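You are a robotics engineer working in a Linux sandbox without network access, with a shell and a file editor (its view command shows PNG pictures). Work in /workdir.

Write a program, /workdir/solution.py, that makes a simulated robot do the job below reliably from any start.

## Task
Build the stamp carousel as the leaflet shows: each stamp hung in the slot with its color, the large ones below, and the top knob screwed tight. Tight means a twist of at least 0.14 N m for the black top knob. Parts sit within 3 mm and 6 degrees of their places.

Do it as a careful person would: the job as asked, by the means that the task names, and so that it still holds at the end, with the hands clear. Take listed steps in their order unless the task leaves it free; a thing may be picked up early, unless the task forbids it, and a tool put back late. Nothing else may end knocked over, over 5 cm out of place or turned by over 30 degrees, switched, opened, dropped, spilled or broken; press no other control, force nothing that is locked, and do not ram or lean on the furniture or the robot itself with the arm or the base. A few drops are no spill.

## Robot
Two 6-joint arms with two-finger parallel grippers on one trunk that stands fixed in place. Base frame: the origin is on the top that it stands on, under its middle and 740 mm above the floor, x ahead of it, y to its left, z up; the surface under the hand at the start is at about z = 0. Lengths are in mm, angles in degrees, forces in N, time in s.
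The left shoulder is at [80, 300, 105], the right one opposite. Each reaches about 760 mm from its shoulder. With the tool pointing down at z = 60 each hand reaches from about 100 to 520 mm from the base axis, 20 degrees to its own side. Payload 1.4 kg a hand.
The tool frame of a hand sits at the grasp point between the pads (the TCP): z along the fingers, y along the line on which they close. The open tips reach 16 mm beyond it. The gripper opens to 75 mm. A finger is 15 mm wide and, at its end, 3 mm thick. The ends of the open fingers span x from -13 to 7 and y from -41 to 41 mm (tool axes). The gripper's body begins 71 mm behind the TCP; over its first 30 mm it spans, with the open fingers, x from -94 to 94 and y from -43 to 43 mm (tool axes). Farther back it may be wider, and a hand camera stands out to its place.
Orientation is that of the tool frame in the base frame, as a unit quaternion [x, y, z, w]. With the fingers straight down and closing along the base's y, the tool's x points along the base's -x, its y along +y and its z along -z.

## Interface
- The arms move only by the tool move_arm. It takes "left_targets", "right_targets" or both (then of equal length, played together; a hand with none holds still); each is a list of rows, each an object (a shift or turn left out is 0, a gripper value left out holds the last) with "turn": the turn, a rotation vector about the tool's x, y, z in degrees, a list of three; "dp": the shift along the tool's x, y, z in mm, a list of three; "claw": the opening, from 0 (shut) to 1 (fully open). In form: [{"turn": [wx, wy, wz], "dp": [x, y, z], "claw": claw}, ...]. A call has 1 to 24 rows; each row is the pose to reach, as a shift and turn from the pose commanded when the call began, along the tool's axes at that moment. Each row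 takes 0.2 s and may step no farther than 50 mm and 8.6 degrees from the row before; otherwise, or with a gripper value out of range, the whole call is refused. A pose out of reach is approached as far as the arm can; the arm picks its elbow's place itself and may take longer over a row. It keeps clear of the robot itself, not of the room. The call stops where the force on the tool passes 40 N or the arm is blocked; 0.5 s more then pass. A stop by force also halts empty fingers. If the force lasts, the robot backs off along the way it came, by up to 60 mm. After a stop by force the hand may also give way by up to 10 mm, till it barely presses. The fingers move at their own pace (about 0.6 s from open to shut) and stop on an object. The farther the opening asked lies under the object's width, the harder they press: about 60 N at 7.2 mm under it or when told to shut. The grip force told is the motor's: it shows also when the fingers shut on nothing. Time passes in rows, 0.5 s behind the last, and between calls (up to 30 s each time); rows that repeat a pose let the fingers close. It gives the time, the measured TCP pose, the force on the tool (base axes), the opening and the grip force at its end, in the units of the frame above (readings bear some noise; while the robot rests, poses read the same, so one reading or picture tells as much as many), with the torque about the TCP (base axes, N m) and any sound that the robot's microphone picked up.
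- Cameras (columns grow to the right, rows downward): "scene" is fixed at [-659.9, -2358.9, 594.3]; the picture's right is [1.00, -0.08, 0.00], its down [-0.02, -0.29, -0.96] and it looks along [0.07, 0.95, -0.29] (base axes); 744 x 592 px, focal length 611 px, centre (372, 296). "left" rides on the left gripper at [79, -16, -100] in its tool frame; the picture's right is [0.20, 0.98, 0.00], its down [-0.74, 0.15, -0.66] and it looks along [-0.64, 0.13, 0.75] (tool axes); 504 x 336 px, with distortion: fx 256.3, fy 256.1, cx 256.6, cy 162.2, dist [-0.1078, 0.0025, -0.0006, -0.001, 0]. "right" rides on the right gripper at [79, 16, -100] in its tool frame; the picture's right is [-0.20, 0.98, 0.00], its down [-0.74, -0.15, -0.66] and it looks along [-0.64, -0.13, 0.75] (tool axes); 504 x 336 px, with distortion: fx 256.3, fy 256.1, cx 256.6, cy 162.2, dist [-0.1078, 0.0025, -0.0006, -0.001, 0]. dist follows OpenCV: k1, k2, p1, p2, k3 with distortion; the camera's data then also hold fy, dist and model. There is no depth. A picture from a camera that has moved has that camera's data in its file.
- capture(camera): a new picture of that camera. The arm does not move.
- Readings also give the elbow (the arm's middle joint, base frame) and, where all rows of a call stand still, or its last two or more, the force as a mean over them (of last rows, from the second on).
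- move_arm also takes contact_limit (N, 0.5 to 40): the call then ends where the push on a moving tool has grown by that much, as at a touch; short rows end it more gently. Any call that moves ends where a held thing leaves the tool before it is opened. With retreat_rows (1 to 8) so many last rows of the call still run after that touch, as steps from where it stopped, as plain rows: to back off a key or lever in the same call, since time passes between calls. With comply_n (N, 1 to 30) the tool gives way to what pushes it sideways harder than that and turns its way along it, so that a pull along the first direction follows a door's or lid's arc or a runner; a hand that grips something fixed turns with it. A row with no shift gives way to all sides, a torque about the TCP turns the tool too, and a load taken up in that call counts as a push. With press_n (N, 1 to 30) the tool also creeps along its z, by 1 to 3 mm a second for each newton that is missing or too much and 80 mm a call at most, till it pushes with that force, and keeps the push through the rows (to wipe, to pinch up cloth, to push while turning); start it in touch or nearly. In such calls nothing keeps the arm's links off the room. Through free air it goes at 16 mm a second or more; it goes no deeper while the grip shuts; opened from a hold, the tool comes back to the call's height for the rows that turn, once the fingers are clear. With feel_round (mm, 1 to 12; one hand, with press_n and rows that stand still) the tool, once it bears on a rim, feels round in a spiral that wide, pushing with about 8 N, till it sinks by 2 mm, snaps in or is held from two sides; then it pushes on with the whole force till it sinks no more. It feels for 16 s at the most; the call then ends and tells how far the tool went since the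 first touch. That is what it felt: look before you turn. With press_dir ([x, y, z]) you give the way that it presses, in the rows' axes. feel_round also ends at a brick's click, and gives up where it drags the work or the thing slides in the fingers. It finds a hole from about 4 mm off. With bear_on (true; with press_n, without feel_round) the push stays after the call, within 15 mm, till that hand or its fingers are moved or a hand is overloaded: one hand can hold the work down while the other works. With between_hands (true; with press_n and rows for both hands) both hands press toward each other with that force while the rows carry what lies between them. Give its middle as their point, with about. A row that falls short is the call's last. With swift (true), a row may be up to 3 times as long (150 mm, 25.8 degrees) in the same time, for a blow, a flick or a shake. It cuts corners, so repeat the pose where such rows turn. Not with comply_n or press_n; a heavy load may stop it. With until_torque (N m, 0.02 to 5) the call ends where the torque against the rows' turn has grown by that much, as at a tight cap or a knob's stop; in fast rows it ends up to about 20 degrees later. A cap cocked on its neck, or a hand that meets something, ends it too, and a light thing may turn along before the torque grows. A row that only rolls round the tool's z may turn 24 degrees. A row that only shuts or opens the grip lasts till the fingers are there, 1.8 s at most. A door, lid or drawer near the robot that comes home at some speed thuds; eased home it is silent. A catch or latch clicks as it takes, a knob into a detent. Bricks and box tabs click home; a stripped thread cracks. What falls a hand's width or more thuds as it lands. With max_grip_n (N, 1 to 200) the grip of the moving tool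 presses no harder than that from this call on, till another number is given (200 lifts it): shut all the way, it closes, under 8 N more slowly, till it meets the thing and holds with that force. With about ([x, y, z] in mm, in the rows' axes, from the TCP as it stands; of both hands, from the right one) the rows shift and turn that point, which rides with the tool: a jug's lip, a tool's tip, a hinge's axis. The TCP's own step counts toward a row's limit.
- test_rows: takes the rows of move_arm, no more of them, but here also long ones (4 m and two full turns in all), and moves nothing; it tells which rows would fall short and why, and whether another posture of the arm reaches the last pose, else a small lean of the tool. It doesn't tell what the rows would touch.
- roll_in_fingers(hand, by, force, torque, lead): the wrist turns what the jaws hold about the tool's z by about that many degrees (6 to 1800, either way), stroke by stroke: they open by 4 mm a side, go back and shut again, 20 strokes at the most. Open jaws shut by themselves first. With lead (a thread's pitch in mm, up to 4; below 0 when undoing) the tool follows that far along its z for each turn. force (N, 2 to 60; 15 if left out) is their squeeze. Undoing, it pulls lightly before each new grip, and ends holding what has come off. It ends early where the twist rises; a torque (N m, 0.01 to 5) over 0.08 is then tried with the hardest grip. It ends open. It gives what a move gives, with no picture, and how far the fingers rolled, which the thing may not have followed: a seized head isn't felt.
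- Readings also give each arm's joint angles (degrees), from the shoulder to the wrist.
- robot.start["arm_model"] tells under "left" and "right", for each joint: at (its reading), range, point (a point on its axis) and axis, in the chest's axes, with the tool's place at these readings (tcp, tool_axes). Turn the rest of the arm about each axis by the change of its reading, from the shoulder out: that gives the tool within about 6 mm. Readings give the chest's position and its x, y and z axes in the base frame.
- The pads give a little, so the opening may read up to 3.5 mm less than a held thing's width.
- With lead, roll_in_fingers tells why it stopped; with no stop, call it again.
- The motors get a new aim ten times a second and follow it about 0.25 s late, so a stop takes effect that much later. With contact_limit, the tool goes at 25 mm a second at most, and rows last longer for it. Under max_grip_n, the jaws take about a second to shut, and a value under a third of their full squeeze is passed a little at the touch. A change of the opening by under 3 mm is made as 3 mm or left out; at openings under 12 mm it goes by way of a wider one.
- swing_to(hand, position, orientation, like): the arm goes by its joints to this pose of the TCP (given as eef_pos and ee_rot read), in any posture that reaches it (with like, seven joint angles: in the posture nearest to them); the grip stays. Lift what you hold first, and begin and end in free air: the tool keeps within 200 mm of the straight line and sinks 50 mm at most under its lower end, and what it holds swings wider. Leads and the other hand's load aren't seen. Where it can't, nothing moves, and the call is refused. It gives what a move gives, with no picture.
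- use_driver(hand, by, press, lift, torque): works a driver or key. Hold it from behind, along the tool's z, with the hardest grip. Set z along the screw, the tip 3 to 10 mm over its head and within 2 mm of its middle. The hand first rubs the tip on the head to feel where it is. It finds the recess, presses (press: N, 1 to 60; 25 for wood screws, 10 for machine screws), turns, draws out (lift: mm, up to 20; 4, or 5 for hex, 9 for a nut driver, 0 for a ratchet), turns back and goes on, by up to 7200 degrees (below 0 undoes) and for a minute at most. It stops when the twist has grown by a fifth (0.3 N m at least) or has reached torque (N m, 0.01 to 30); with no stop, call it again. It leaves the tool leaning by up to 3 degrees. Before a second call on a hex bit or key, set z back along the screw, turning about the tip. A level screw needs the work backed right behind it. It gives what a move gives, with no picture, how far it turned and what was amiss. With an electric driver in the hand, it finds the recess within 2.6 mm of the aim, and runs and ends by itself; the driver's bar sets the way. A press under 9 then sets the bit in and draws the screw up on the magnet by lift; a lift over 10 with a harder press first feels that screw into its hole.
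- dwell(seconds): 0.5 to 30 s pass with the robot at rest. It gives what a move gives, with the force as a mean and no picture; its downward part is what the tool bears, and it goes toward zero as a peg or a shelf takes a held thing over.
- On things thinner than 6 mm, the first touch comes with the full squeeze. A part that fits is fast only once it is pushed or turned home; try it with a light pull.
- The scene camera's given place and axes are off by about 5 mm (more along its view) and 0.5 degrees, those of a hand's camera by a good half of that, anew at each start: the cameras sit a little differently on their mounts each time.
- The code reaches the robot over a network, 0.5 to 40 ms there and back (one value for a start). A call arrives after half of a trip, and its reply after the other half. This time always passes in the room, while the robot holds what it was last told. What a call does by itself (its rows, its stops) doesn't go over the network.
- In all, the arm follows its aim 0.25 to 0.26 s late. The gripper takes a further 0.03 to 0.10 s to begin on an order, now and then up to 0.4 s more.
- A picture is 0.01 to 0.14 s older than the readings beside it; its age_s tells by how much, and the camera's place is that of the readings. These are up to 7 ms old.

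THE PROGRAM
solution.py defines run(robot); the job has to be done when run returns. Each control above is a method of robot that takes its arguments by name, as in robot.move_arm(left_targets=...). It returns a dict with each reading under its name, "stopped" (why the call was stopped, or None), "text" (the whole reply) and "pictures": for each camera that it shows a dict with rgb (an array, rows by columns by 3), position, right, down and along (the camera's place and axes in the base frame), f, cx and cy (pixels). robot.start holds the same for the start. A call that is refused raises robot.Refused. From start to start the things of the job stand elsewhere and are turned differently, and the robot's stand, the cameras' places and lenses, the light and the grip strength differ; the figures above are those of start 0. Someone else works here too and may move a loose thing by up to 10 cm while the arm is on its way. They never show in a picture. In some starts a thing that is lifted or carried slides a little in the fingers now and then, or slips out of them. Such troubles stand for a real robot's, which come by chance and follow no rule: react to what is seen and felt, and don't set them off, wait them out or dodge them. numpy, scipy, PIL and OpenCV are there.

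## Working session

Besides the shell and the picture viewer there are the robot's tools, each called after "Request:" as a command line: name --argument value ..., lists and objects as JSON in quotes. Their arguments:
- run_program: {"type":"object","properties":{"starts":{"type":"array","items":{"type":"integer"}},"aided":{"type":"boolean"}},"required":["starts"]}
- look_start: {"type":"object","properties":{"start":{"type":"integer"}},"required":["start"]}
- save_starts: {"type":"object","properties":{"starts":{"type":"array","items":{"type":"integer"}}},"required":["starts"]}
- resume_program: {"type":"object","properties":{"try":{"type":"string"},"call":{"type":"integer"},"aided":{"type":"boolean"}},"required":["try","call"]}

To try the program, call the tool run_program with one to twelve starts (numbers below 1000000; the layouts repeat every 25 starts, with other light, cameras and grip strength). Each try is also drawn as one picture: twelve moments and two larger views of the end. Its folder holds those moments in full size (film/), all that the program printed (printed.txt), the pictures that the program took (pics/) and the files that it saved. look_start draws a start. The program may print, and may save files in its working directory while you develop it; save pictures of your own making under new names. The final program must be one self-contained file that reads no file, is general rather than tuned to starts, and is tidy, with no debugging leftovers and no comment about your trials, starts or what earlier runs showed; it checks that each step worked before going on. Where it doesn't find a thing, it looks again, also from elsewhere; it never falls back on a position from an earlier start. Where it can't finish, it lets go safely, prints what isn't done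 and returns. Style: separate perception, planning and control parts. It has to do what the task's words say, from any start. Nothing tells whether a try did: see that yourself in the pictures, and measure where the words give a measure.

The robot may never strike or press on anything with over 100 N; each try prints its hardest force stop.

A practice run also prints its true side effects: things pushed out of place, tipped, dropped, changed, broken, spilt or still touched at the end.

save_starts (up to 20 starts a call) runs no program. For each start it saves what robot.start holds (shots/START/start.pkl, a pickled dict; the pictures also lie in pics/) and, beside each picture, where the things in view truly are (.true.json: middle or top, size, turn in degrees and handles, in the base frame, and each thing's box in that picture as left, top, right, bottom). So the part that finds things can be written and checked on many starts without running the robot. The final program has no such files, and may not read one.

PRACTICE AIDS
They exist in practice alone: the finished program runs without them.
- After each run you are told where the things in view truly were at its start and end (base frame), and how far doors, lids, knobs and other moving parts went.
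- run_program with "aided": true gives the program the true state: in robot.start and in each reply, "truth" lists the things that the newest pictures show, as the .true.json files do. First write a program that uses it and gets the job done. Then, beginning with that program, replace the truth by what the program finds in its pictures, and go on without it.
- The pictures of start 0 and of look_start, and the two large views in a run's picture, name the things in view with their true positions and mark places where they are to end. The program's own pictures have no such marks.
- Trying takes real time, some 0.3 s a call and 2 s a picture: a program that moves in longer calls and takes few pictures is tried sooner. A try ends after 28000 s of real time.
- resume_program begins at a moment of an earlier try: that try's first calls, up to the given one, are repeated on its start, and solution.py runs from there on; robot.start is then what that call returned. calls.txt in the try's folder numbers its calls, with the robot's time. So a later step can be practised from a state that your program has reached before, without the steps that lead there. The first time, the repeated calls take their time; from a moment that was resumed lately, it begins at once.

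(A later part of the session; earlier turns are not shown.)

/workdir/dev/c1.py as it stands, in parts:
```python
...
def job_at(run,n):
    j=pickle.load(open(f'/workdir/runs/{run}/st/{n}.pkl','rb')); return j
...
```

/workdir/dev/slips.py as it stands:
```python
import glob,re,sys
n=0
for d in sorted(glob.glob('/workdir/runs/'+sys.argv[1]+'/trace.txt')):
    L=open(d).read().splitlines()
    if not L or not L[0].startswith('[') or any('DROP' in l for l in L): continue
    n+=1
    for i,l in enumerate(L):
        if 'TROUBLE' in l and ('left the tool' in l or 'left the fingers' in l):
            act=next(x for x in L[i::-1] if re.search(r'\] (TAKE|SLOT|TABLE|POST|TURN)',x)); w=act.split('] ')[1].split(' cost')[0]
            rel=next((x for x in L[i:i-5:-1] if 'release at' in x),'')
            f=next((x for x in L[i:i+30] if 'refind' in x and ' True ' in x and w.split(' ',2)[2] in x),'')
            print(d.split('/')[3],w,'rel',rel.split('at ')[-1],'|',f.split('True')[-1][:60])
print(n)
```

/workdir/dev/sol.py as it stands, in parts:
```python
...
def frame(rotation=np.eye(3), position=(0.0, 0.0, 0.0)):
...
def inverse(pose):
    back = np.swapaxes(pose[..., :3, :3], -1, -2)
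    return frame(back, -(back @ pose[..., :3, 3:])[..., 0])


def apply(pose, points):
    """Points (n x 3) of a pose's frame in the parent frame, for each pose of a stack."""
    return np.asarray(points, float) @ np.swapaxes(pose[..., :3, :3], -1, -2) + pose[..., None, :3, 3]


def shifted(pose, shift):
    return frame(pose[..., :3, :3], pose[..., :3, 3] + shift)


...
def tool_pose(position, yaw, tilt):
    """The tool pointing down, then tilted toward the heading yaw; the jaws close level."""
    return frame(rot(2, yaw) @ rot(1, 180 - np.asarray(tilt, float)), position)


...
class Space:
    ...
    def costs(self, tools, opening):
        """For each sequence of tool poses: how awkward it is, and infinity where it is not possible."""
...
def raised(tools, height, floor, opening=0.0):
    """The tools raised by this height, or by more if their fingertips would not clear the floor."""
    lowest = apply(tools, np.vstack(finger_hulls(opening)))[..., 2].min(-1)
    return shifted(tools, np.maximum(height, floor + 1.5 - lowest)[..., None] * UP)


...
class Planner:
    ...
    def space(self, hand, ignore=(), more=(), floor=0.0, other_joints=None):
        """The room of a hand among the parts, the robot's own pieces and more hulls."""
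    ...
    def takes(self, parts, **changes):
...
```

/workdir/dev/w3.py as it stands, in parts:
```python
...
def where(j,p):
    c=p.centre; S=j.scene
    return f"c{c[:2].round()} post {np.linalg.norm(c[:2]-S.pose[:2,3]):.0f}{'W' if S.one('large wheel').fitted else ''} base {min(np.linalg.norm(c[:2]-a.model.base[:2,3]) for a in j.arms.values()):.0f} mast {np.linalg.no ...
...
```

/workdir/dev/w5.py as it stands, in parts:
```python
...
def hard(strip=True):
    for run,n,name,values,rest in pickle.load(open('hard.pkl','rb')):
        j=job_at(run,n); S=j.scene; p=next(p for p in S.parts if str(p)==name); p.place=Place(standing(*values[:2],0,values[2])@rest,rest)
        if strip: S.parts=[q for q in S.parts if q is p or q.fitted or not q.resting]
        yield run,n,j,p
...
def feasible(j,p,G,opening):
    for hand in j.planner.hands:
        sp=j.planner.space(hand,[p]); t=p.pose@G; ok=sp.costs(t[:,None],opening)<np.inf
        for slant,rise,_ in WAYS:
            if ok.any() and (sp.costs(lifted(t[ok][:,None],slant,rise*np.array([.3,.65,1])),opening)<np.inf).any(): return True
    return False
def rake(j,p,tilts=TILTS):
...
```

Request:
run_program --starts '[507,612,613,614,615,616,617,618,619,620,621,622]' --aided true

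```text
start 507: the program ran to its end; ended at 1748 s after 865 calls; force stops 0; side effects: none; picture: runs/058_start507/film.png
truly, at the start (base frame, mm): long wooden sleeve middle [513.0, 421.0, 33.0], turned 117.0 degrees; large stamp wheel middle [407.0, 865.0, 15.0], turned 88.0 degrees; large red stamp middle [365.0, 667.0, 32.0], turned -15.0 degrees; large blue stamp middle [156.0, 401.0, 32.0], turned 75.0 degrees; large yellow stamp middle [218.0, 611.0, 32.0], turned -89.0 degrees; large purple stamp middle [67.0, 616.0, 32.0], turned 124.0 degrees; large green stamp middle [72.0, 744.0, 32.0], turned -13.0 degrees; large pink stamp middle [285.0, 593.0, 32.0], turned -148.0 degrees; large teal stamp middle [365.0, 540.0, 32.0], turned -120.0 degrees; large orange stamp middle [215.0, 475.0, 32.0], turned 100.0 degrees; short wooden sleeve middle [431.0, 680.0, 23.0], turned -49.0 degrees; small stamp wheel middle [328.0, 275.0, 15.0], turned -89.0 degrees; small black stamp middle [153.0, 179.0, 29.0], turned -65.0 degrees; small orange stamp middle [359.0, 140.0, 29.0], turned -162.0 degrees; small green stamp middle [190.0, 319.0, 29.0], turned -11.0 degrees; small red stamp middle [510.0, 377.0, 29.0], turned 81.0 degrees
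truly, at the end (base frame, mm): long wooden sleeve middle [333.0, 440.0, 51.0], turned 88.0 degrees; large stamp wheel middle [333.0, 441.0, 98.0], turned -99.0 degrees; large red stamp middle [322.0, 373.0, 75.0], turned -9.0 degrees; large blue stamp middle [374.0, 385.0, 75.0], turned 34.0 degrees; large yellow stamp middle [401.0, 430.0, 75.0], turned 83.0 degrees; large teal stamp middle [265.0, 452.0, 75.0], turned -99.0 degrees; large orange stamp middle [277.0, 400.0, 75.0], turned -53.0 degrees; small stamp wheel middle [332.0, 441.0, 173.0], turned 172.0 degrees; small black stamp middle [281.0, 450.0, 153.0], turned -102.0 degrees; small orange stamp middle [300.0, 402.0, 153.0], turned -39.0 degrees; small green stamp middle [351.0, 393.0, 153.0], turned 21.0 degrees; small red stamp middle [383.0, 433.0, 153.0], turned 83.0 degrees; small blue stamp middle [364.0, 482.0, 153.0], turned 141.0 degrees; small yellow stamp middle [313.0, 489.0, 153.0], turned -160.0 degrees; brass collar middle [332.0, 441.0, 192.0], turned 89.0 degrees; black top knob middle [333.0, 441.0, 212.0], turned 86.0 degrees
The carousel is built and its knob is tight.
VERDICT ?brass collar ?black top knob -1/-0.4/gr2 0/-1.1/te6 1/-0.4/re3 2/-0.1/gr4 1/0.2/pi5 2/-1.1/ye2 -4/-0.2/bl0 -1/-1.6/or1 -2/-0.6/bl1 !small blue stamp -6/37.2/bl4 0/-0.6/pu3 0/-1.1/re0 ?small yellow stamp 1/-0.6/or7
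calls 865 pics 188 clock 1748 real 1220 cpu 78

start 612: the program ran to its end; ended at 1823 s after 961 calls; force stops 0; side effects: none; picture: runs/058_start612/film.png
truly, at the start (base frame, mm): long wooden sleeve middle [500.0, 153.0, 33.0], turned 14.0 degrees; large stamp wheel middle [356.0, 382.0, 15.0], turned -5.0 degrees; large red stamp middle [235.0, 226.0, 32.0], turned -107.0 degrees; large blue stamp middle [120.0, 466.0, 32.0], turned -4.0 degrees; large yellow stamp middle [149.0, 32.0, 32.0], turned -24.0 degrees; large purple stamp middle [165.0, 317.0, 32.0], turned -8.0 degrees; large green stamp middle [212.0, 420.0, 32.0], turned -94.0 degrees; large pink stamp middle [269.0, 563.0, 32.0], turned 17.0 degrees; large teal stamp middle [141.0, 527.0, 32.0], turned 36.0 degrees; large orange stamp middle [454.0, 37.0, 32.0], turned -57.0 degrees; short wooden sleeve middle [299.0, 236.0, 23.0], turned -169.0 degrees; small stamp wheel middle [414.0, -107.0, 15.0], turned -130.0 degrees; small orange stamp middle [213.0, 151.0, 29.0], turned -104.0 degrees; small green stamp middle [215.0, 78.0, 29.0], turned 29.0 degrees; small red stamp middle [207.0, 7.0, 29.0], turned 117.0 degrees; small blue stamp middle [97.0, -149.0, 29.0], turned 74.0 degrees
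truly, at the end (base frame, mm): large stamp wheel middle [335.0, 141.0, 98.0], turned -92.0 degrees; large red stamp middle [333.0, 71.0, 75.0], turned -2.0 degrees; large blue stamp middle [381.0, 90.0, 75.0], turned 44.0 degrees; large pink stamp middle [288.0, 191.0, 75.0], turned -137.0 degrees; large teal stamp middle [266.0, 144.0, 75.0], turned -92.0 degrees; large orange stamp middle [284.0, 94.0, 75.0], turned -48.0 degrees; small stamp wheel middle [335.0, 141.0, 173.0], turned -70.0 degrees; small black stamp middle [353.0, 93.0, 153.0], turned 21.0 degrees; small orange stamp middle [386.0, 132.0, 153.0], turned 76.0 degrees; small green stamp middle [368.0, 180.0, 153.0], turned 140.0 degrees; small red stamp middle [318.0, 189.0, 153.0], turned -163.0 degrees; small blue stamp middle [285.0, 151.0, 153.0], turned -99.0 degrees; small yellow stamp middle [303.0, 102.0, 153.0], turned -41.0 degrees; brass collar middle [334.0, 141.0, 192.0], turned 44.0 degrees; black top knob middle [334.0, 141.0, 212.0], turned 29.0 degrees; yellow tab card middle [297.0, -382.0, 14.0], turned 0.0 degrees
Trying again: the hand would come too near the robot's body.
Trying again: the hand would come too near the robot's body.
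Trying again: stopped in row 7 (left hand): the held thing left the tool; the commanded pose is now the measured one.
The carousel is built and its knob is tight.
VERDICT 0/-1.3/pu3 1/-1.0/bl4 0/0.0/re0 1/-1.3/bl1 -1/-0.9/gr4 0/-0.9/te6 1/-0.7/bl0 0/-0.9/gr2 -4/-0.2/or1 -1/-0.9/ye2 0/-1.4/pi5 -3/-1.1/re3 -1/-0.6/or7 -1/-1.6/ye5
calls 961 pics 183 clock 1824 real 1204 cpu 75

start 613: the program ran to its end; ended at 1805 s after 910 calls; force stops 0; side effects: none; picture: runs/058_start613/film.png
truly, at the start (base frame, mm): long wooden sleeve middle [503.0, 43.0, 33.0], turned -139.0 degrees; large stamp wheel middle [451.0, 404.0, 15.0], turned -133.0 degrees; large red stamp middle [270.0, 259.0, 32.0], turned -5.0 degrees; large yellow stamp middle [223.0, 17.0, 32.0], turned 27.0 degrees; large purple stamp middle [241.0, 494.0, 32.0], turned -119.0 degrees; large green stamp middle [137.0, -9.0, 32.0], turned 123.0 degrees; large pink stamp middle [248.0, 164.0, 32.0], turned 155.0 degrees; large teal stamp middle [458.0, 181.0, 32.0], turned 101.0 degrees; large orange stamp middle [314.0, 196.0, 32.0], turned 44.0 degrees; short wooden sleeve middle [423.0, 12.0, 23.0], turned -9.0 degrees; small stamp wheel middle [405.0, -244.0, 15.0], turned -102.0 degrees; small black stamp middle [211.0, 108.0, 29.0], turned 63.0 degrees; small green stamp middle [200.0, -214.0, 29.0], turned 107.0 degrees; small blue stamp middle [136.0, 49.0, 29.0], turned -154.0 degrees; small yellow stamp middle [56.0, -56.0, 29.0], turned 7.0 degrees; brass collar middle [338.0, -108.0, 4.0], turned 112.0 degrees
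truly, at the end (base frame, mm): large stamp wheel middle [335.0, 41.0, 98.0], turned 17.0 degrees; large red stamp middle [401.0, 61.0, 75.0], turned 106.0 degrees; large yellow stamp middle [314.0, 107.0, 75.0], turned -163.0 degrees; large purple stamp middle [273.0, 75.0, 75.0], turned -117.0 degrees; large pink stamp middle [301.0, -21.0, 75.0], turned -29.0 degrees; large teal stamp middle [354.0, -25.0, 75.0], turned 16.0 degrees; large orange stamp middle [396.0, 8.0, 75.0], turned 61.0 degrees; short wooden sleeve middle [335.0, 41.0, 136.0], turned -24.0 degrees; small stamp wheel middle [335.0, 41.0, 173.0], turned 151.0 degrees; small black stamp middle [290.0, 66.0, 153.0], turned -119.0 degrees; small orange stamp middle [291.0, 14.0, 153.0], turned -59.0 degrees; small green stamp middle [334.0, -10.0, 153.0], turned 2.0 degrees; small red stamp middle [380.0, 16.0, 153.0], turned 62.0 degrees; small blue stamp middle [379.0, 66.0, 153.0], turned 123.0 degrees; small yellow stamp middle [333.0, 92.0, 153.0], turned -180.0 degrees; brass collar middle [335.0, 41.0, 192.0], turned 146.0 degrees
The carousel is built and its knob is tight.
VERDICT !brass collar [   3. -149. -188.] !black top knob [-201.  -135.  -196.5] -1/-1.3/te6 0/-0.1/gr4 1/-1.0/gr2 0/-0.7/ye2 2/-1.4/bl4 0/-0.5/bl0 1/0.7/pu3 1/-0.5/re3 -2/-0.2/bl1 -1/-0.6/or7 -1/0.7/pi5 -1/-1.0/re0 0/-0.4/or1 -1/-1.0/ye5
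calls 910 pics 190 clock 1805 real 1205 cpu 91

start 614: the program ran to its end; ended at 1981 s after 1009 calls; force stops 0; side effects: none; picture: runs/058_start614/film.png
truly, at the start (base frame, mm): long wooden sleeve middle [246.0, 126.0, 33.0], turned -109.0 degrees; large stamp wheel middle [391.0, 299.0, 15.0], turned -47.0 degrees; large red stamp middle [218.0, 245.0, 32.0], turned -170.0 degrees; large blue stamp middle [214.0, 506.0, 32.0], turned 30.0 degrees; large yellow stamp middle [165.0, 146.0, 32.0], turned -77.0 degrees; large purple stamp middle [121.0, 71.0, 32.0], turned 108.0 degrees; large pink stamp middle [241.0, 71.0, 32.0], turned 83.0 degrees; large orange stamp middle [442.0, 127.0, 32.0], turned -86.0 degrees; short wooden sleeve middle [212.0, -263.0, 23.0], turned -20.0 degrees; small stamp wheel middle [394.0, -192.0, 15.0], turned -32.0 degrees; small orange stamp middle [207.0, -202.0, 29.0], turned 172.0 degrees; small green stamp middle [159.0, -319.0, 29.0], turned 121.0 degrees; small red stamp middle [152.0, 14.0, 29.0], turned -111.0 degrees; small blue stamp middle [518.0, 32.0, 29.0], turned -141.0 degrees; small yellow stamp middle [267.0, -296.0, 29.0], turned -171.0 degrees; black top knob middle [448.0, 28.0, 15.0], turned -45.0 degrees
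truly, at the end (base frame, mm): long wooden sleeve middle [334.0, 40.0, 51.0], turned -176.0 degrees; large stamp wheel middle [334.0, 39.0, 98.0], turned 44.0 degrees; large red stamp middle [384.0, 88.0, 75.0], turned 134.0 degrees; large blue stamp middle [335.0, 109.0, 75.0], turned 179.0 degrees; large yellow stamp middle [285.0, 89.0, 75.0], turned -136.0 degrees; large purple stamp middle [265.0, 41.0, 75.0], turned -91.0 degrees; large green stamp middle [285.0, -9.0, 75.0], turned -46.0 degrees; large pink stamp middle [334.0, -30.0, 75.0], turned 0.0 degrees; large teal stamp middle [383.0, -9.0, 75.0], turned 44.0 degrees; large orange stamp middle [403.0, 39.0, 75.0], turned 90.0 degrees; small stamp wheel middle [335.0, 40.0, 173.0], turned 8.0 degrees; small black stamp middle [385.0, 47.0, 153.0], turned 97.0 degrees; small orange stamp middle [354.0, 87.0, 153.0], turned 157.0 degrees; small green stamp middle [303.0, 81.0, 153.0], turned -143.0 degrees; small red stamp middle [283.0, 34.0, 153.0], turned -82.0 degrees; small blue stamp middle [314.0, -7.0, 153.0], turned -22.0 degrees
Trying again: the hand would come too near the robot's body.
Trying again: the hand would come too near the robot's body.
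The carousel is built and its knob is tight.
VERDICT ?brass collar !black top knob [ 114.   -11.  -196.5] 0/0.0/re0 -1/-1.5/bl6 0/-1.4/gr4 -1/0.0/gr2 1/-1.0/or7 0/-0.5/bl4 0/-1.4/te6 0/0.3/re3 0/0.0/bl1 0/0.0/ye2 1/-1.0/pi5 0/-1.2/ye5 -1/-1.3/or1 0/-1.0/pu3
calls 1009 pics 196 clock 1981 real 1283 cpu 90

start 615: the program ran to its end; ended at 1624 s after 826 calls; force stops 0; side effects: none; picture: runs/058_start615/film.png
truly, at the start (base frame, mm): long wooden sleeve middle [428.0, 232.0, 33.0], turned -110.0 degrees; large stamp wheel middle [424.0, 383.0, 15.0], turned -69.0 degrees; large red stamp middle [423.0, 534.0, 32.0], turned 167.0 degrees; large yellow stamp middle [121.0, 129.0, 32.0], turned 168.0 degrees; large purple stamp middle [158.0, 570.0, 32.0], turned -1.0 degrees; large green stamp middle [283.0, 534.0, 32.0], turned 177.0 degrees; large pink stamp middle [237.0, 73.0, 32.0], turned 76.0 degrees; large teal stamp middle [307.0, 23.0, 32.0], turned 2.0 degrees; large orange stamp middle [470.0, 109.0, 32.0], turned -166.0 degrees; short wooden sleeve middle [484.0, 175.0, 23.0], turned 96.0 degrees; small stamp wheel middle [448.0, -123.0, 15.0], turned 84.0 degrees; small black stamp middle [90.0, -134.0, 29.0], turned 169.0 degrees; small orange stamp middle [187.0, 110.0, 29.0], turned 141.0 degrees; small green stamp middle [170.0, 165.0, 29.0], turned -3.0 degrees; small red stamp middle [388.0, 4.0, 29.0], turned -105.0 degrees; small yellow stamp middle [118.0, 11.0, 29.0], turned 21.0 degrees
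truly, at the end (base frame, mm): large stamp wheel middle [334.0, 141.0, 98.0], turned -36.0 degrees; large red stamp middle [391.0, 100.0, 75.0], turned 53.0 degrees; large blue stamp middle [403.0, 151.0, 75.0], turned 98.0 degrees; large purple stamp middle [323.0, 209.0, 75.0], turned -171.0 degrees; large green stamp middle [278.0, 182.0, 75.0], turned -127.0 degrees; large pink stamp middle [264.0, 130.0, 75.0], turned -80.0 degrees; large teal stamp middle [293.0, 85.0, 75.0], turned -38.0 degrees; large orange stamp middle [345.0, 73.0, 75.0], turned 8.0 degrees; small stamp wheel middle [334.0, 141.0, 173.0], turned 63.0 degrees; small black stamp middle [357.0, 189.0, 153.0], turned 154.0 degrees; small orange stamp middle [304.0, 184.0, 153.0], turned -146.0 degrees; small green stamp middle [282.0, 139.0, 153.0], turned -87.0 degrees; small red stamp middle [310.0, 96.0, 153.0], turned -27.0 degrees; small blue stamp middle [362.0, 99.0, 153.0], turned 35.0 degrees; small yellow stamp middle [385.0, 144.0, 153.0], turned 94.0 degrees; brass collar middle [333.0, 141.0, 192.0], turned 3.0 degrees
Trying again: the fingers missed the collar.
Trying again: the collar is not where it was.
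The carousel is built and its knob is tight.
VERDICT ?black top knob -1/-1.1/or7 -1/-0.6/gr4 -2/-0.6/te6 0/0.0/gr2 1/0.9/pi5 2/-1.5/bl4 0/-1.0/re3 -1/0.2/re0 0/-1.1/pu3 1/-0.9/ye5 -1/-0.3/bl1 0/0.2/ye2 1/0.4/or1 1/1.2/bl0
calls 826 pics 172 clock 1624 real 1137 cpu 73

start 616: the program ran to its end; ended at 1745 s after 889 calls; force stops 0; side effects: none; picture: runs/058_start616/film.png
truly, at the start (base frame, mm): long wooden sleeve middle [422.0, 130.0, 33.0], turned 171.0 degrees; large stamp wheel middle [409.0, 291.0, 15.0], turned -81.0 degrees; large red stamp middle [214.0, 41.0, 32.0], turned -37.0 degrees; large blue stamp middle [275.0, 475.0, 32.0], turned 84.0 degrees; large yellow stamp middle [150.0, 178.0, 32.0], turned -46.0 degrees; large purple stamp middle [220.0, 480.0, 32.0], turned -61.0 degrees; large green stamp middle [122.0, 124.0, 32.0], turned -13.0 degrees; large pink stamp middle [224.0, 285.0, 32.0], turned 130.0 degrees; large teal stamp middle [137.0, -20.0, 32.0], turned 90.0 degrees; large orange stamp middle [270.0, 399.0, 32.0], turned -53.0 degrees; short wooden sleeve middle [518.0, 91.0, 23.0], turned -111.0 degrees; small stamp wheel middle [418.0, -193.0, 15.0], turned 70.0 degrees; small orange stamp middle [369.0, -61.0, 29.0], turned -50.0 degrees; small green stamp middle [465.0, -18.0, 29.0], turned -164.0 degrees; small blue stamp middle [142.0, -90.0, 29.0], turned 4.0 degrees; small yellow stamp middle [291.0, 145.0, 29.0], turned -6.0 degrees
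truly, at the end (base frame, mm): large stamp wheel middle [336.0, 41.0, 98.0], turned -90.0 degrees; large red stamp middle [336.0, -28.0, 75.0], turned 0.0 degrees; large blue stamp middle [386.0, -7.0, 75.0], turned 46.0 degrees; large yellow stamp middle [406.0, 41.0, 75.0], turned 90.0 degrees; large pink stamp middle [287.0, 89.0, 75.0], turned -135.0 degrees; large teal stamp middle [267.0, 41.0, 75.0], turned -89.0 degrees; large orange stamp middle [288.0, -9.0, 75.0], turned -46.0 degrees; short wooden sleeve middle [336.0, 40.0, 136.0], turned -84.0 degrees; small stamp wheel middle [335.0, 41.0, 173.0], turned 131.0 degrees; small black stamp middle [300.0, 79.0, 153.0], turned -136.0 degrees; small orange stamp middle [284.0, 31.0, 153.0], turned -78.0 degrees; small green stamp middle [318.0, -8.0, 153.0], turned -18.0 degrees; small red stamp middle [369.0, 2.0, 153.0], turned 41.0 degrees; small blue stamp middle [385.0, 51.0, 153.0], turned 99.0 degrees; small yellow stamp middle [351.0, 89.0, 153.0], turned 160.0 degrees; brass collar middle [335.0, 40.0, 192.0], turned 49.0 degrees
The carousel is built and its knob is tight.
VERDICT ?brass collar ?black top knob 3/-0.3/bl0 0/-0.3/re3 1/-1.0/gr4 -2/-1.0/bl4 0/0.0/ye2 1/-0.1/gr2 1/-1.0/te6 0/-1.4/pu3 1/-0.0/or1 -1/-0.7/or7 1/-0.7/bl1 0/-1.0/re0 -1/-1.4/ye5 0/-1.4/pi5
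calls 889 pics 182 clock 1745 real 1169 cpu 84

start 617: the program ran to its end; ended at 1951 s after 955 calls; force stops 0; side effects: none; picture: runs/058_start617/film.png
truly, at the start (base frame, mm): long wooden sleeve middle [456.0, -45.0, 33.0], turned 65.0 degrees; large stamp wheel middle [384.0, 153.0, 15.0], turned -90.0 degrees; large red stamp middle [156.0, 363.0, 32.0], turned 96.0 degrees; large blue stamp middle [242.0, 276.0, 32.0], turned 24.0 degrees; large yellow stamp middle [455.0, 356.0, 32.0], turned -108.0 degrees; large purple stamp middle [189.0, 204.0, 32.0], turned 103.0 degrees; large green stamp middle [420.0, 32.0, 32.0], turned -174.0 degrees; large pink stamp middle [137.0, 9.0, 32.0], turned -162.0 degrees; large teal stamp middle [362.0, -203.0, 32.0], turned -150.0 degrees; large orange stamp middle [120.0, -62.0, 32.0], turned 81.0 degrees; short wooden sleeve middle [492.0, 4.0, 23.0], turned 19.0 degrees; small stamp wheel middle [424.0, -313.0, 15.0], turned 180.0 degrees; small black stamp middle [226.0, -366.0, 29.0], turned -178.0 degrees; small orange stamp middle [428.0, -146.0, 29.0], turned -29.0 degrees; small green stamp middle [154.0, -247.0, 29.0], turned -16.0 degrees; small red stamp middle [396.0, -422.0, 29.0], turned 154.0 degrees
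truly, at the end (base frame, mm): long wooden sleeve middle [335.0, -57.0, 51.0], turned 26.0 degrees; large stamp wheel middle [335.0, -57.0, 98.0], turned -4.0 degrees; large red stamp middle [125.0, 378.0, 11.0], turned 71.0 degrees; large yellow stamp middle [339.0, 12.0, 75.0], turned 176.0 degrees; large purple stamp middle [289.0, -4.0, 75.0], turned -138.0 degrees; large green stamp middle [266.0, -52.0, 75.0], turned -94.0 degrees; large pink stamp middle [284.0, -104.0, 75.0], turned -49.0 degrees; large teal stamp middle [330.0, -127.0, 75.0], turned -3.0 degrees; large orange stamp middle [382.0, -109.0, 75.0], turned 42.0 degrees; short wooden sleeve middle [336.0, -57.0, 136.0], turned 11.0 degrees; small stamp wheel middle [335.0, -58.0, 173.0], turned -169.0 degrees; small black stamp middle [284.0, -69.0, 153.0], turned -80.0 degrees; small orange stamp middle [318.0, -106.0, 153.0], turned -21.0 degrees; small green stamp middle [369.0, -97.0, 153.0], turned 41.0 degrees; small red stamp middle [386.0, -49.0, 153.0], turned 100.0 degrees; small blue stamp middle [352.0, -9.0, 153.0], turned 162.0 degrees
Trying again: the short sleeve is not where it was.
Trying again: the fingers did not get round the large blue stamp.
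Trying again: stopped in row 5 (left hand): the held thing left the tool; the commanded pose is now the measured one.
Trying again: no hand can do the next step.
Trying again: no hand can do the next step.
Trying again: the small orange stamp faces another way.
Trying again: the small orange stamp faces another way.
Trying again: the hand would come too near the robot's body.
Trying again: the hand would come too near the robot's body.
Not done: large red stamp not fitted.
VERDICT ?brass collar ?black top knob 1/0.2/te6 0/-0.8/gr4 1/-0.1/bl4 0/-0.3/gr2 1/0.2/pu3 1/-1.2/bl1 -1/0.2/bl0 -1/-0.2/re3 0/-0.6/pi5 !large red stamp -150/413.0/re3 !small yellow stamp 15/138.4/ye5 -2/-1.1/or1 1/0.1/or7 0/-0.9/ye2
calls 955 pics 198 clock 1951 real 1251 cpu 93

start 618: the program ran to its end; ended at 1869 s after 933 calls; force stops 0; side effects: none; picture: runs/058_start618/film.png
truly, at the start (base frame, mm): long wooden sleeve middle [494.0, -18.0, 33.0], turned 83.0 degrees; large stamp wheel middle [446.0, 266.0, 15.0], turned -65.0 degrees; large red stamp middle [226.0, 216.0, 32.0], turned -119.0 degrees; large blue stamp middle [281.0, 469.0, 32.0], turned 15.0 degrees; large yellow stamp middle [139.0, 10.0, 32.0], turned 31.0 degrees; large purple stamp middle [447.0, 118.0, 32.0], turned -7.0 degrees; large green stamp middle [197.0, 380.0, 32.0], turned -59.0 degrees; large teal stamp middle [147.0, 156.0, 32.0], turned -119.0 degrees; large orange stamp middle [269.0, 373.0, 32.0], turned -60.0 degrees; short wooden sleeve middle [394.0, -92.0, 23.0], turned -11.0 degrees; small stamp wheel middle [420.0, -254.0, 15.0], turned -86.0 degrees; small black stamp middle [460.0, 31.0, 29.0], turned -150.0 degrees; small orange stamp middle [175.0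, -227.0, 29.0], turned -6.0 degrees; small green stamp middle [156.0, -277.0, 29.0], turned -104.0 degrees; small blue stamp middle [334.0, -148.0, 29.0], turned 38.0 degrees; small yellow stamp middle [219.0, -225.0, 29.0], turned 140.0 degrees
truly, at the end (base frame, mm): long wooden sleeve middle [335.0, 42.0, 51.0], turned 82.0 degrees; large stamp wheel middle [336.0, 42.0, 98.0], turned 147.0 degrees; large red stamp middle [277.0, 79.0, 75.0], turned -123.0 degrees; large blue stamp middle [267.0, 27.0, 75.0], turned -79.0 degrees; large yellow stamp middle [298.0, -17.0, 75.0], turned -32.0 degrees; large purple stamp middle [351.0, -25.0, 75.0], turned 11.0 degrees; large green stamp middle [393.0, 4.0, 75.0], turned 59.0 degrees; large pink stamp middle [403.0, 56.0, 75.0], turned 102.0 degrees; large orange stamp middle [320.0, 110.0, 75.0], turned -167.0 degrees; short wooden sleeve middle [335.0, 42.0, 136.0], turned -48.0 degrees; small stamp wheel middle [335.0, 42.0, 173.0], turned -147.0 degrees; small black stamp middle [292.0, 14.0, 153.0], turned -58.0 degrees; small orange stamp middle [336.0, -10.0, 153.0], turned 3.0 degrees; small green stamp middle [381.0, 19.0, 153.0], turned 61.0 degrees; small red stamp middle [378.0, 70.0, 153.0], turned 123.0 degrees; small blue stamp middle [332.0, 93.0, 153.0], turned -179.0 degrees
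Trying again: the long sleeve sticks on the post.
The carousel is built and its knob is tight.
VERDICT ?brass collar ?black top knob 0/-0.7/re3 0/-0.4/te6 2/-1.5/gr4 -1/-1.3/pu3 -2/-0.9/bl4 0/-1.6/pi5 -1/-0.7/bl0 -1/0.6/bl1 0/0.0/or1 0/-0.4/re0 -2/-0.6/gr2 !small yellow stamp -167/237.3/ye3 1/-0.1/or7 1/0.2/ye2
calls 933 pics 198 clock 1869 real 1233 cpu 78

start 619: the program ran to its end; ended at 1859 s after 943 calls; force stops 0; side effects: none; picture: runs/058_start619/film.png
truly, at the start (base frame, mm): long wooden sleeve middle [458.0, 78.0, 33.0], turned 61.0 degrees; large stamp wheel middle [447.0, 285.0, 15.0], turned 174.0 degrees; large red stamp middle [442.0, 149.0, 32.0], turned 136.0 degrees; large blue stamp middle [348.0, 107.0, 32.0], turned 122.0 degrees; large yellow stamp middle [266.0, -157.0, 32.0], turned -5.0 degrees; large purple stamp middle [294.0, 123.0, 32.0], turned -82.0 degrees; large green stamp middle [280.0, 276.0, 32.0], turned 40.0 degrees; large teal stamp middle [391.0, 48.0, 32.0], turned -133.0 degrees; large orange stamp middle [207.0, 280.0, 32.0], turned 174.0 degrees; short wooden sleeve middle [132.0, -46.0, 23.0], turned -117.0 degrees; small stamp wheel middle [412.0, -345.0, 15.0], turned -71.0 degrees; small black stamp middle [226.0, -316.0, 29.0], turned 120.0 degrees; small green stamp middle [75.0, 81.0, 29.0], turned -120.0 degrees; small red stamp middle [453.0, -79.0, 29.0], turned 97.0 degrees; small blue stamp middle [461.0, -31.0, 29.0], turned -51.0 degrees; small yellow stamp middle [379.0, -223.0, 29.0], turned 156.0 degrees
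truly, at the end (base frame, mm): large stamp wheel middle [335.0, -59.0, 98.0], turned -167.0 degrees; large red stamp middle [268.0, -75.0, 75.0], turned -75.0 degrees; large blue stamp middle [297.0, -118.0, 75.0], turned -32.0 degrees; large yellow stamp middle [351.0, -127.0, 75.0], turned 13.0 degrees; large purple stamp middle [393.0, -96.0, 75.0], turned 58.0 degrees; large green stamp middle [402.0, -44.0, 75.0], turned 103.0 degrees; large teal stamp middle [320.0, 8.0, 75.0], turned -167.0 degrees; large orange stamp middle [276.0, -21.0, 75.0], turned -123.0 degrees; short wooden sleeve middle [335.0, -59.0, 136.0], turned -137.0 degrees; small stamp wheel middle [335.0, -60.0, 173.0], turned 162.0 degrees; small black stamp middle [286.0, -43.0, 153.0], turned -108.0 degrees; small orange stamp middle [298.0, -95.0, 153.0], turned -48.0 degrees; small green stamp middle [346.0, -111.0, 153.0], turned 13.0 degrees; small red stamp middle [384.0, -74.0, 153.0], turned 72.0 degrees; small blue stamp middle [374.0, -24.0, 153.0], turned 133.0 degrees; small yellow stamp middle [324.0, -9.0, 153.0], turned -168.0 degrees
Trying again: the fingers did not get round the large green stamp.
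The carousel is built and its knob is tight.
VERDICT 0/0.2/bl1 0/-1.3/te6 1/1.1/bl4 2/-1.1/re0 0/-1.1/or1 0/-0.1/ye2 0/-1.3/gr4 0/-1.2/pu3 0/-0.1/bl0 1/0.2/gr2 0/-1.7/pi5 -1/0.2/or7 0/-1.0/re3 0/0.2/ye5
calls 943 pics 191 clock 1859 real 1233 cpu 73

start 620: the program ran to its end; ended at 1933 s after 970 calls; force stops 0; side effects: none; picture: runs/058_start620/film.png
truly, at the start (base frame, mm): long wooden sleeve middle [493.0, -46.0, 33.0], turned -76.0 degrees; large stamp wheel middle [421.0, 227.0, 15.0], turned -14.0 degrees; large red stamp middle [146.0, 296.0, 32.0], turned -74.0 degrees; large blue stamp middle [362.0, 399.0, 32.0], turned -59.0 degrees; large yellow stamp middle [272.0, 303.0, 32.0], turned -138.0 degrees; large purple stamp middle [230.0, 139.0, 32.0], turned -84.0 degrees; large green stamp middle [211.0, 352.0, 32.0], turned 82.0 degrees; large pink stamp middle [376.0, 479.0, 32.0], turned -13.0 degrees; large teal stamp middle [185.0, 227.0, 32.0], turned 72.0 degrees; large orange stamp middle [177.0, 418.0, 32.0], turned 142.0 degrees; short wooden sleeve middle [440.0, -5.0, 23.0], turned 113.0 degrees; small stamp wheel middle [445.0, -218.0, 15.0], turned -76.0 degrees; small black stamp middle [199.0, -245.0, 29.0], turned 6.0 degrees; small orange stamp middle [157.0, 133.0, 29.0], turned 136.0 degrees; small green stamp middle [474.0, 86.0, 29.0], turned 127.0 degrees; small blue stamp middle [186.0, -205.0, 29.0], turned 154.0 degrees
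truly, at the end (base frame, mm): long wooden sleeve middle [335.0, 44.0, 51.0], turned -72.0 degrees; large stamp wheel middle [335.0, 44.0, 98.0], turned -103.0 degrees; large red stamp middle [319.0, -25.0, 75.0], turned -13.0 degrees; large blue stamp middle [371.0, -15.0, 75.0], turned 32.0 degrees; large yellow stamp middle [402.0, 28.0, 75.0], turned 77.0 degrees; large purple stamp middle [394.0, 80.0, 75.0], turned 123.0 degrees; large pink stamp middle [298.0, 102.0, 75.0], turned -149.0 degrees; large teal stamp middle [268.0, 59.0, 75.0], turned -103.0 degrees; large orange stamp middle [276.0, 7.0, 75.0], turned -59.0 degrees; short wooden sleeve middle [335.0, 44.0, 136.0], turned 119.0 degrees; small stamp wheel middle [335.0, 44.0, 173.0], turned -15.0 degrees; small black stamp middle [384.0, 32.0, 153.0], turned 75.0 degrees; small orange stamp middle [370.0, 81.0, 153.0], turned 136.0 degrees; small green stamp middle [321.0, 94.0, 153.0], turned -167.0 degrees; small red stamp middle [285.0, 59.0, 153.0], turned -101.0 degrees; small blue stamp middle [298.0, 8.0, 153.0], turned -45.0 degrees
Trying again: stopped in row 10 (left hand): the held thing left the tool; the commanded pose is now the measured one.
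Trying again: stopped in row 14 (left hand): the held thing left the tool; the commanded pose is now the measured one.
The carousel is built and its knob is tight.
VERDICT ?brass collar ?black top knob 0/-1.6/bl6 -2/-0.1/gr2 1/-0.9/pu3 -1/-1.1/gr4 4/0.2/re3 0/-0.4/bl4 1/-1.1/or1 0/-0.9/bl1 ?small yellow stamp 0/0.8/re0 0/-1.3/te6 0/-1.1/ye2 -1/-0.4/or7 -1/-1.2/pi5
calls 970 pics 205 clock 1933 real 1238 cpu 132

start 621: the program ran to its end; ended at 1540 s after 768 calls; force stops 0; side effects: none; picture: runs/058_start621/film.png
truly, at the start (base frame, mm): long wooden sleeve middle [162.0, 76.0, 33.0], turned -43.0 degrees; large stamp wheel middle [450.0, 75.0, 15.0], turned -70.0 degrees; large red stamp middle [484.0, -98.0, 32.0], turned -23.0 degrees; large purple stamp middle [178.0, -5.0, 32.0], turned 88.0 degrees; large green stamp middle [304.0, 100.0, 32.0], turned -96.0 degrees; large pink stamp middle [400.0, 247.0, 32.0], turned -27.0 degrees; large teal stamp middle [349.0, -260.0, 32.0], turned 98.0 degrees; large orange stamp middle [190.0, 134.0, 32.0], turned -94.0 degrees; short wooden sleeve middle [238.0, -295.0, 23.0], turned -119.0 degrees; small stamp wheel middle [515.0, -464.0, 15.0], turned -94.0 degrees; small black stamp middle [205.0, -365.0, 29.0], turned -102.0 degrees; small orange stamp middle [311.0, -362.0, 29.0], turned -6.0 degrees; small red stamp middle [477.0, -166.0, 29.0], turned 10.0 degrees; small blue stamp middle [254.0, 47.0, 29.0], turned 7.0 degrees; small yellow stamp middle [299.0, -506.0, 29.0], turned -126.0 degrees; black top knob middle [255.0, -347.0, 15.0], turned 61.0 degrees
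truly, at the end (base frame, mm): long wooden sleeve middle [331.0, -159.0, 51.0], turned -81.0 degrees; large stamp wheel middle [331.0, -159.0, 98.0], turned -114.0 degrees; large red stamp middle [303.0, -222.0, 75.0], turned -24.0 degrees; large blue stamp middle [356.0, -224.0, 75.0], turned 21.0 degrees; large yellow stamp middle [393.0, -188.0, 75.0], turned 65.0 degrees; large purple stamp middle [397.0, -135.0, 75.0], turned 112.0 degrees; large green stamp middle [359.0, -96.0, 75.0], turned 156.0 degrees; large pink stamp middle [306.0, -94.0, 75.0], turned -160.0 degrees; large teal stamp middle [268.0, -131.0, 75.0], turned -114.0 degrees; large orange stamp middle [266.0, -184.0, 75.0], turned -69.0 degrees; short wooden sleeve middle [331.0, -159.0, 136.0], turned -120.0 degrees; small stamp wheel middle [330.0, -160.0, 173.0], turned 28.0 degrees; small black stamp middle [375.0, -135.0, 153.0], turned 118.0 degrees; small orange stamp middle [331.0, -109.0, 153.0], turned 179.0 degrees; small green stamp middle [287.0, -133.0, 153.0], turned -121.0 degrees; small red stamp middle [284.0, -185.0, 153.0], turned -62.0 degrees
Trying again: the fingers did not get round the large wheel.
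The carousel is built and its knob is tight.
VERDICT ?brass collar !black top knob [ -76.  -188.  -196.5] 0/-1.1/re0 0/-1.1/te6 1/-1.2/gr2 0/0.4/re3 -1/-1.3/bl4 0/-0.5/bl0 0/-0.4/or7 0/-1.1/gr4 0/-0.4/bl1 -1/-1.6/ye2 -1/-0.4/pi5 1/0.2/pu3 !small yellow stamp -62/168.0/ye5 1/-1.0/or1
calls 768 pics 167 clock 1540 real 1029 cpu 64

start 622: the program ran to its end; ended at 2368 s after 1191 calls; force stops 0; side effects: none; picture: runs/058_start622/film.png
truly, at the start (base frame, mm): long wooden sleeve middle [491.0, 51.0, 33.0], turned -157.0 degrees; large stamp wheel middle [450.0, 475.0, 15.0], turned -70.0 degrees; large blue stamp middle [292.0, 466.0, 32.0], turned -36.0 degrees; large yellow stamp middle [286.0, 585.0, 32.0], turned -124.0 degrees; large purple stamp middle [217.0, 455.0, 32.0], turned -14.0 degrees; large green stamp middle [295.0, 359.0, 32.0], turned 84.0 degrees; large pink stamp middle [238.0, 526.0, 32.0], turned 14.0 degrees; large orange stamp middle [24.0, 443.0, 32.0], turned 106.0 degrees; short wooden sleeve middle [305.0, 118.0, 23.0], turned 164.0 degrees; small stamp wheel middle [363.0, -8.0, 15.0], turned 178.0 degrees; small black stamp middle [142.0, 171.0, 29.0], turned -150.0 degrees; small orange stamp middle [501.0, 285.0, 29.0], turned -116.0 degrees; small green stamp middle [154.0, 374.0, 29.0], turned 96.0 degrees; small blue stamp middle [445.0, 263.0, 29.0], turned 71.0 degrees; small yellow stamp middle [451.0, 105.0, 29.0], turned -142.0 degrees; brass collar middle [260.0, -35.0, 4.0], turned -92.0 degrees
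truly, at the end (base frame, mm): long wooden sleeve middle [335.0, 241.0, 51.0], turned -139.0 degrees; large stamp wheel middle [335.0, 241.0, 98.0], turned -55.0 degrees; large red stamp middle [375.0, 184.0, 75.0], turned 35.0 degrees; large blue stamp middle [404.0, 229.0, 75.0], turned 79.0 degrees; large yellow stamp middle [393.0, 281.0, 75.0], turned 124.0 degrees; large green stamp middle [295.0, 297.0, 75.0], turned -144.0 degrees; large pink stamp middle [267.0, 253.0, 75.0], turned -100.0 degrees; large teal stamp middle [279.0, 200.0, 75.0], turned -55.0 degrees; large orange stamp middle [324.0, 173.0, 75.0], turned -11.0 degrees; short wooden sleeve middle [335.0, 241.0, 136.0], turned 129.0 degrees; small stamp wheel middle [334.0, 241.0, 173.0], turned 164.0 degrees; small black stamp middle [284.0, 256.0, 153.0], turned -106.0 degrees; small orange stamp middle [296.0, 206.0, 153.0], turned -47.0 degrees; small green stamp middle [346.0, 191.0, 153.0], turned 15.0 degrees; small red stamp middle [383.0, 226.0, 153.0], turned 73.0 degrees; small blue stamp middle [372.0, 276.0, 153.0], turned 134.0 degrees
Trying again: the hand would come too near the robot's body.
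Trying again: stopped in row 5 (left hand): the held thing left the tool; the commanded pose is now the measured one.
Trying again: the hand would come too near the robot's body.
Trying again: the large teal stamp is not where it was.
Trying again: stopped in row 5 (left hand): the held thing left the tool; the commanded pose is now the measured one.
Trying again: the hand would come too near the robot's body.
Trying again: the hand would come too near the robot's body.
Trying again: the hand would come too near the robot's body.
Trying again: the hand would come too near the robot's body.
Trying again: row 6 (row 6: the arm would meet the robot's body; short by 3.0 mm and 0.0 degrees).
Trying again: the hand would come too near the robot's body.
Trying again: row 6 (row 6: the arm would meet the robot's body; short by 3.0 mm and 0.0 degrees).
Trying again: the large orange stamp is not where it was.
Trying again: the hand would come too near the robot's body.
Trying again: the hand would come too near the robot's body.
Trying again: the hand would come too near the robot's body.
Trying again: the small green stamp is not where it was.
Trying again: the hand would come too near the robot's body.
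Trying again: the fingers missed the knob.
Trying again: the knob is not where it was.
The carousel is built and its knob is tight.
VERDICT !brass collar [ -75. -276. -188.] ?black top knob -1/-0.8/re3 0/0.2/bl0 1/-0.6/gr2 -1/0.2/pu3 0/-0.3/bl4 1/-1.2/gr4 0/-0.9/pi5 !small yellow stamp 70/91.2/ye4 -1/-1.1/or7 -1/-0.3/or1 -1/0.0/bl1 0/-0.4/re0 0/-0.6/te6 -1/0.5/ye2
calls 1191 pics 254 clock 2368 real 1541 cpu 167
```

```bash
cd /workdir/runs; awk '/TAKE left large red/{f=1} f{print; n++} n>24{exit}' 058_start617/trace.txt | cut -c1-190; cd ../dev; python3 slips.py '05[3-8]*' 2>&1 | tail -30 | cut -c1-200
```

```text
[325 p86 687s] TAKE left large red stamp cost 2.2 tilt 12 way 0 ang 0.0 [153.3 364.3   0. ]
[331 p87 698s]   seen sup 0.85 n 118 x10 [ 1.3 -1.2 -0.2  0.   0.  -0.9] label 0.1
[334 p87 704s]   width 21.4
[335 p87 706s]    STOP stopped in row 5 (left hand): the held thing left the tool; the commanded pose is now the measured one
[336 p87 707s]   release at [-178.1  423.9   60.7]
[338 p87 709s]   TROUBLE stopped in row 5 (left hand): the held thing left the tool; the commanded pose is now the measured one
[338 p87 709s] SEARCH large red stamp
[345 p90 717s]   refind large red stamp (220, 0.7) True [-2.4  1.9] 155 label 0.0 lean 88 89
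[345 p90 717s]   None cost inf  
[345 p90 717s]   TROUBLE no hand can do the next step
[345 p90 717s] TURN right large purple stamp cost 2.2 tilt 25 way 0 ang -90 
[352 p91 739s]   wheel True sup 0.93 n 229 x1 [-0.6 -0.6 83.2] yaw -90.6 lean 0.3
[352 p91 739s]   hung True sup 0.84 n 100 x1 [ 0.   0.   0.1 -1.   0.2  0.6] TRUE yaw 1 out 0.0
[354 p91 743s]   width 21.4
[359 p92 758s]   held True sup 0.85 n 166 x1 [-0.1  0.7  0.7  0.6  0.2  0. ] label 2.5 yawerr -1 lean 0/1
[359 p92 758s]   wheel True sup 0.96 n 191 x1 [ 2.1 -1.3 82.6] yaw 179.2 lean 0.1
[359 p92 758s]   slot [ -0.8 -36.4  11.    0.2   0.5   1.2]
[361 p93 762s]   held True sup 0.75 n 75 x1 [-0.1 -0.3 -0.1 -0.2  0.4  0. ] label 2.5 yawerr -1 lean 0/1
[361 p93 762s]   wheel True sup 0.96 n 169 x1 [ 0.6 -0.6 83.4] yaw 179.4 lean 0.1
[361 p93 762s]   slot [ 0.   0.9  2.6 -0.4  0.1  0. ]
[362 p93 764s]   release at [-50.1 -49.9  42.9]
[364 p93 767s]   side look right tilt 42 aside -5
[367 p94 771s]   wheel True sup 0.97 n 179 x1 [-0.   0.3 81.9] yaw 179.8 lean 0.3
[367 p94 771s]   hung True sup 0.85 n 208 x1 [-0.1 -0.2  0.2 -0.6  0.4  1.1] TRUE yaw 1 out 0.0
[367 p94 771s] TAKE left large yellow stamp cost 0.8 tilt 25 way 0 ang 0.0 [453.4 358.5   0. ]
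053_start408 TAKE left large wheel rel [ 67.9 230.2  79.2] |  [-2.2  0.6] -3 label 0.0 lean 0 0
053_start409 TAKE left large green stamp rel [-154.7   32.8   66.4] |  [24.1 14.4] -21 label 0.0 lean 88 89
053_start409 TAKE left large green stamp rel [-24.5 345.2  84. ] |  [ 20.5 -36.4] 0 label 0.0 lean 88 89
055_start422 TABLE left large orange stamp rel  |  [38.7 -3.3] 173 label 0.0 lean 100 101
058_start612 TAKE left collar rel [-108.9  337.1   74.2] |  [5.2 1. ] -0 label 0.0 lean 0 None
058_start617 TAKE left large red stamp rel [-178.1  423.9   60.7] |  [-2.4  1.9] 155 label 0.0 lean 88 89
058_start620 SLOT left large yellow stamp rel  |  [-82.  -15.4] -139 label 0.0 lean 100 101
058_start620 TABLE left large yellow stamp rel  |  [ -29.5 -163.5] 10 label 0.0 lean 88 89
058_start622 TAKE left large pink stamp rel [-90.5 290.2  59.5] |  [-27.1  -1.9] 36 label 0.0 lean 100 101
058_start622 TAKE left large yellow stamp rel [-201.3 -295.7   67.4] |  [ 4.9 -4.9] 9 label 0.0 lean 0 0
35
```

```bash
cd /workdir/dev; cat > w9.py <<'EOF'
from w5 import *
def endgrasps(p,skews=(90,)):
    rest=p.place.rest; pts=apply(rest,p.shape.points); cx=(pts[:,0].min()+pts[:,0].max())/2
    t=tool_pose(np.zeros(3),np.array([90,270])[:,None],np.array([-42,-34,-25,-15,0,15,28,35,42,50.])).reshape(-1,4,4)@frame(position=(-1,0,-12))
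    return inverse(rest)@shifted(raised(t,apply(rest,[p.shape.middle*UP])[0,2],0),[cx,0,0])
def topdrag(j,p):
    pts=apply(p.pose,p.shape.cloud); top=apply(p.pose,[9*UP])[0]; top[2]=pts[:,2].max()
    for hand in j.planner.hands:
        sp=j.planner.space(hand,[p])
        base=tool_pose(top,HEADINGS[:,None],np.array([-30,-15,0,15,30,45.])).reshape(-1,4,4)@frame(position=(-2,0,-16))
        ok=sp.costs(np.stack([base,shifted(base,20*UP)],1),SHUT)<np.inf
        if ok.any(): return True
    return False
def all_hard():
    yield from hard()
    j=job_at('058_start617',345); yield '617',345,j,next(p for p in j.scene.parts if p.lying)
if __name__=='__main__':
  R=[]
  for run,n,j,p in all_hard():
    if j.planner.takes([p]): continue
    R.append([feasible(j,p,endgrasps(p),75),topdrag(j,p),rake(j,p)])
    print(run[-3:],str(p)[:12],where(j,p),R[-1])
  print(len(R),np.sum(np.array(R)>0,0))
EOF
timeout 570 python3 w9.py
```

```text
424 small green  c[225. 351.] post 103W base 168 mast 417 leaf 312 [False, True, 0]
412 small yellow c[ 81. 182.] post 244W base 123 mast 200 leaf 451 [True, True, 0]
411 small red st c[ 115. -279.] post 247W base 55 mast 302 leaf 429 [False, True, 1]
423 large green  c[249. -47.] post 93W base 311 mast 253 leaf 296 [True, True, 2]
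409 large pink s c[112. 405.] post 343W base 119 mast 420 leaf 428 [True, True, 2]
427 small yellow c[ 411. -224.] post 101W base 355 mast 468 leaf 131 [False, True, 1]
422 large orange c[ 55. 432.] post 349W base 131 mast 435 leaf 497 [True, True, 2]
410 small blue s c[279.  56.] post 94W base 336 mast 284 leaf 265 [True, True, 2]
409 large pink s c[114. 375.] post 319W base 95 mast 391 leaf 427 [False, True, 2]
420 small green  c[424.  65.] post 105W base 438 mast 428 leaf 109 [False, False, 0]
412 large red st c[264. 239.] post 112W base 213 mast 357 leaf 268 [False, False, 2]
417 small orange c[ 415. -118.] post 101W base 403 mast 432 leaf 129 [True, True, 1]
413 small red st c[328. -48.] post 83W base 367 mast 332 leaf 222 [False, True, 2]
411 large pink s c[  68. -180.] post 267W base 119 mast 192 leaf 476 [False, True, 2]
418 large teal s c[ 89. 180.] post 280W base 123 mast 201 leaf 451 [True, True, 1]
422 large orange c[ 25. 420.] post 368W base 121 mast 420 leaf 527 [True, True, 1]
414 small blue s c[455.  35.] post 124W base 479 mast 456 leaf 86 [True, True, 2]
411 small yellow c[ 290. -254.] post 100W base 231 mast 386 leaf 254 [True, True, 0]
416 small black  c[245.  20.] post 86W base 334 mast 246 leaf 293 [True, False, 0]
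419 small blue s c[434. -76.] post 82W base 437 mast 441 leaf 130 [False, True, 0]
409 small yellow c[479. 132.] post 149W base 457 mast 497 leaf 61 [True, True, 2]
417 small orange c[ 475. -104.] post 148W base 463 mast 486 leaf 70 [False, True, 2]
428 large yellow c[309.  41.] post 96W base 368 mast 312 leaf 242 [True, True, 2]
415 large orange c[447. 125.] post 114W base 431 mast 464 leaf 96 [False, True, 2]
429 large orange c[116. 277.] post 487W base 63 mast 301 leaf 421 [True, True, 0]
617 large red st c[105. 385.] post 499W base 94 mast 399 leaf 439 [False, True, 2]
26 [14 23 19]
```

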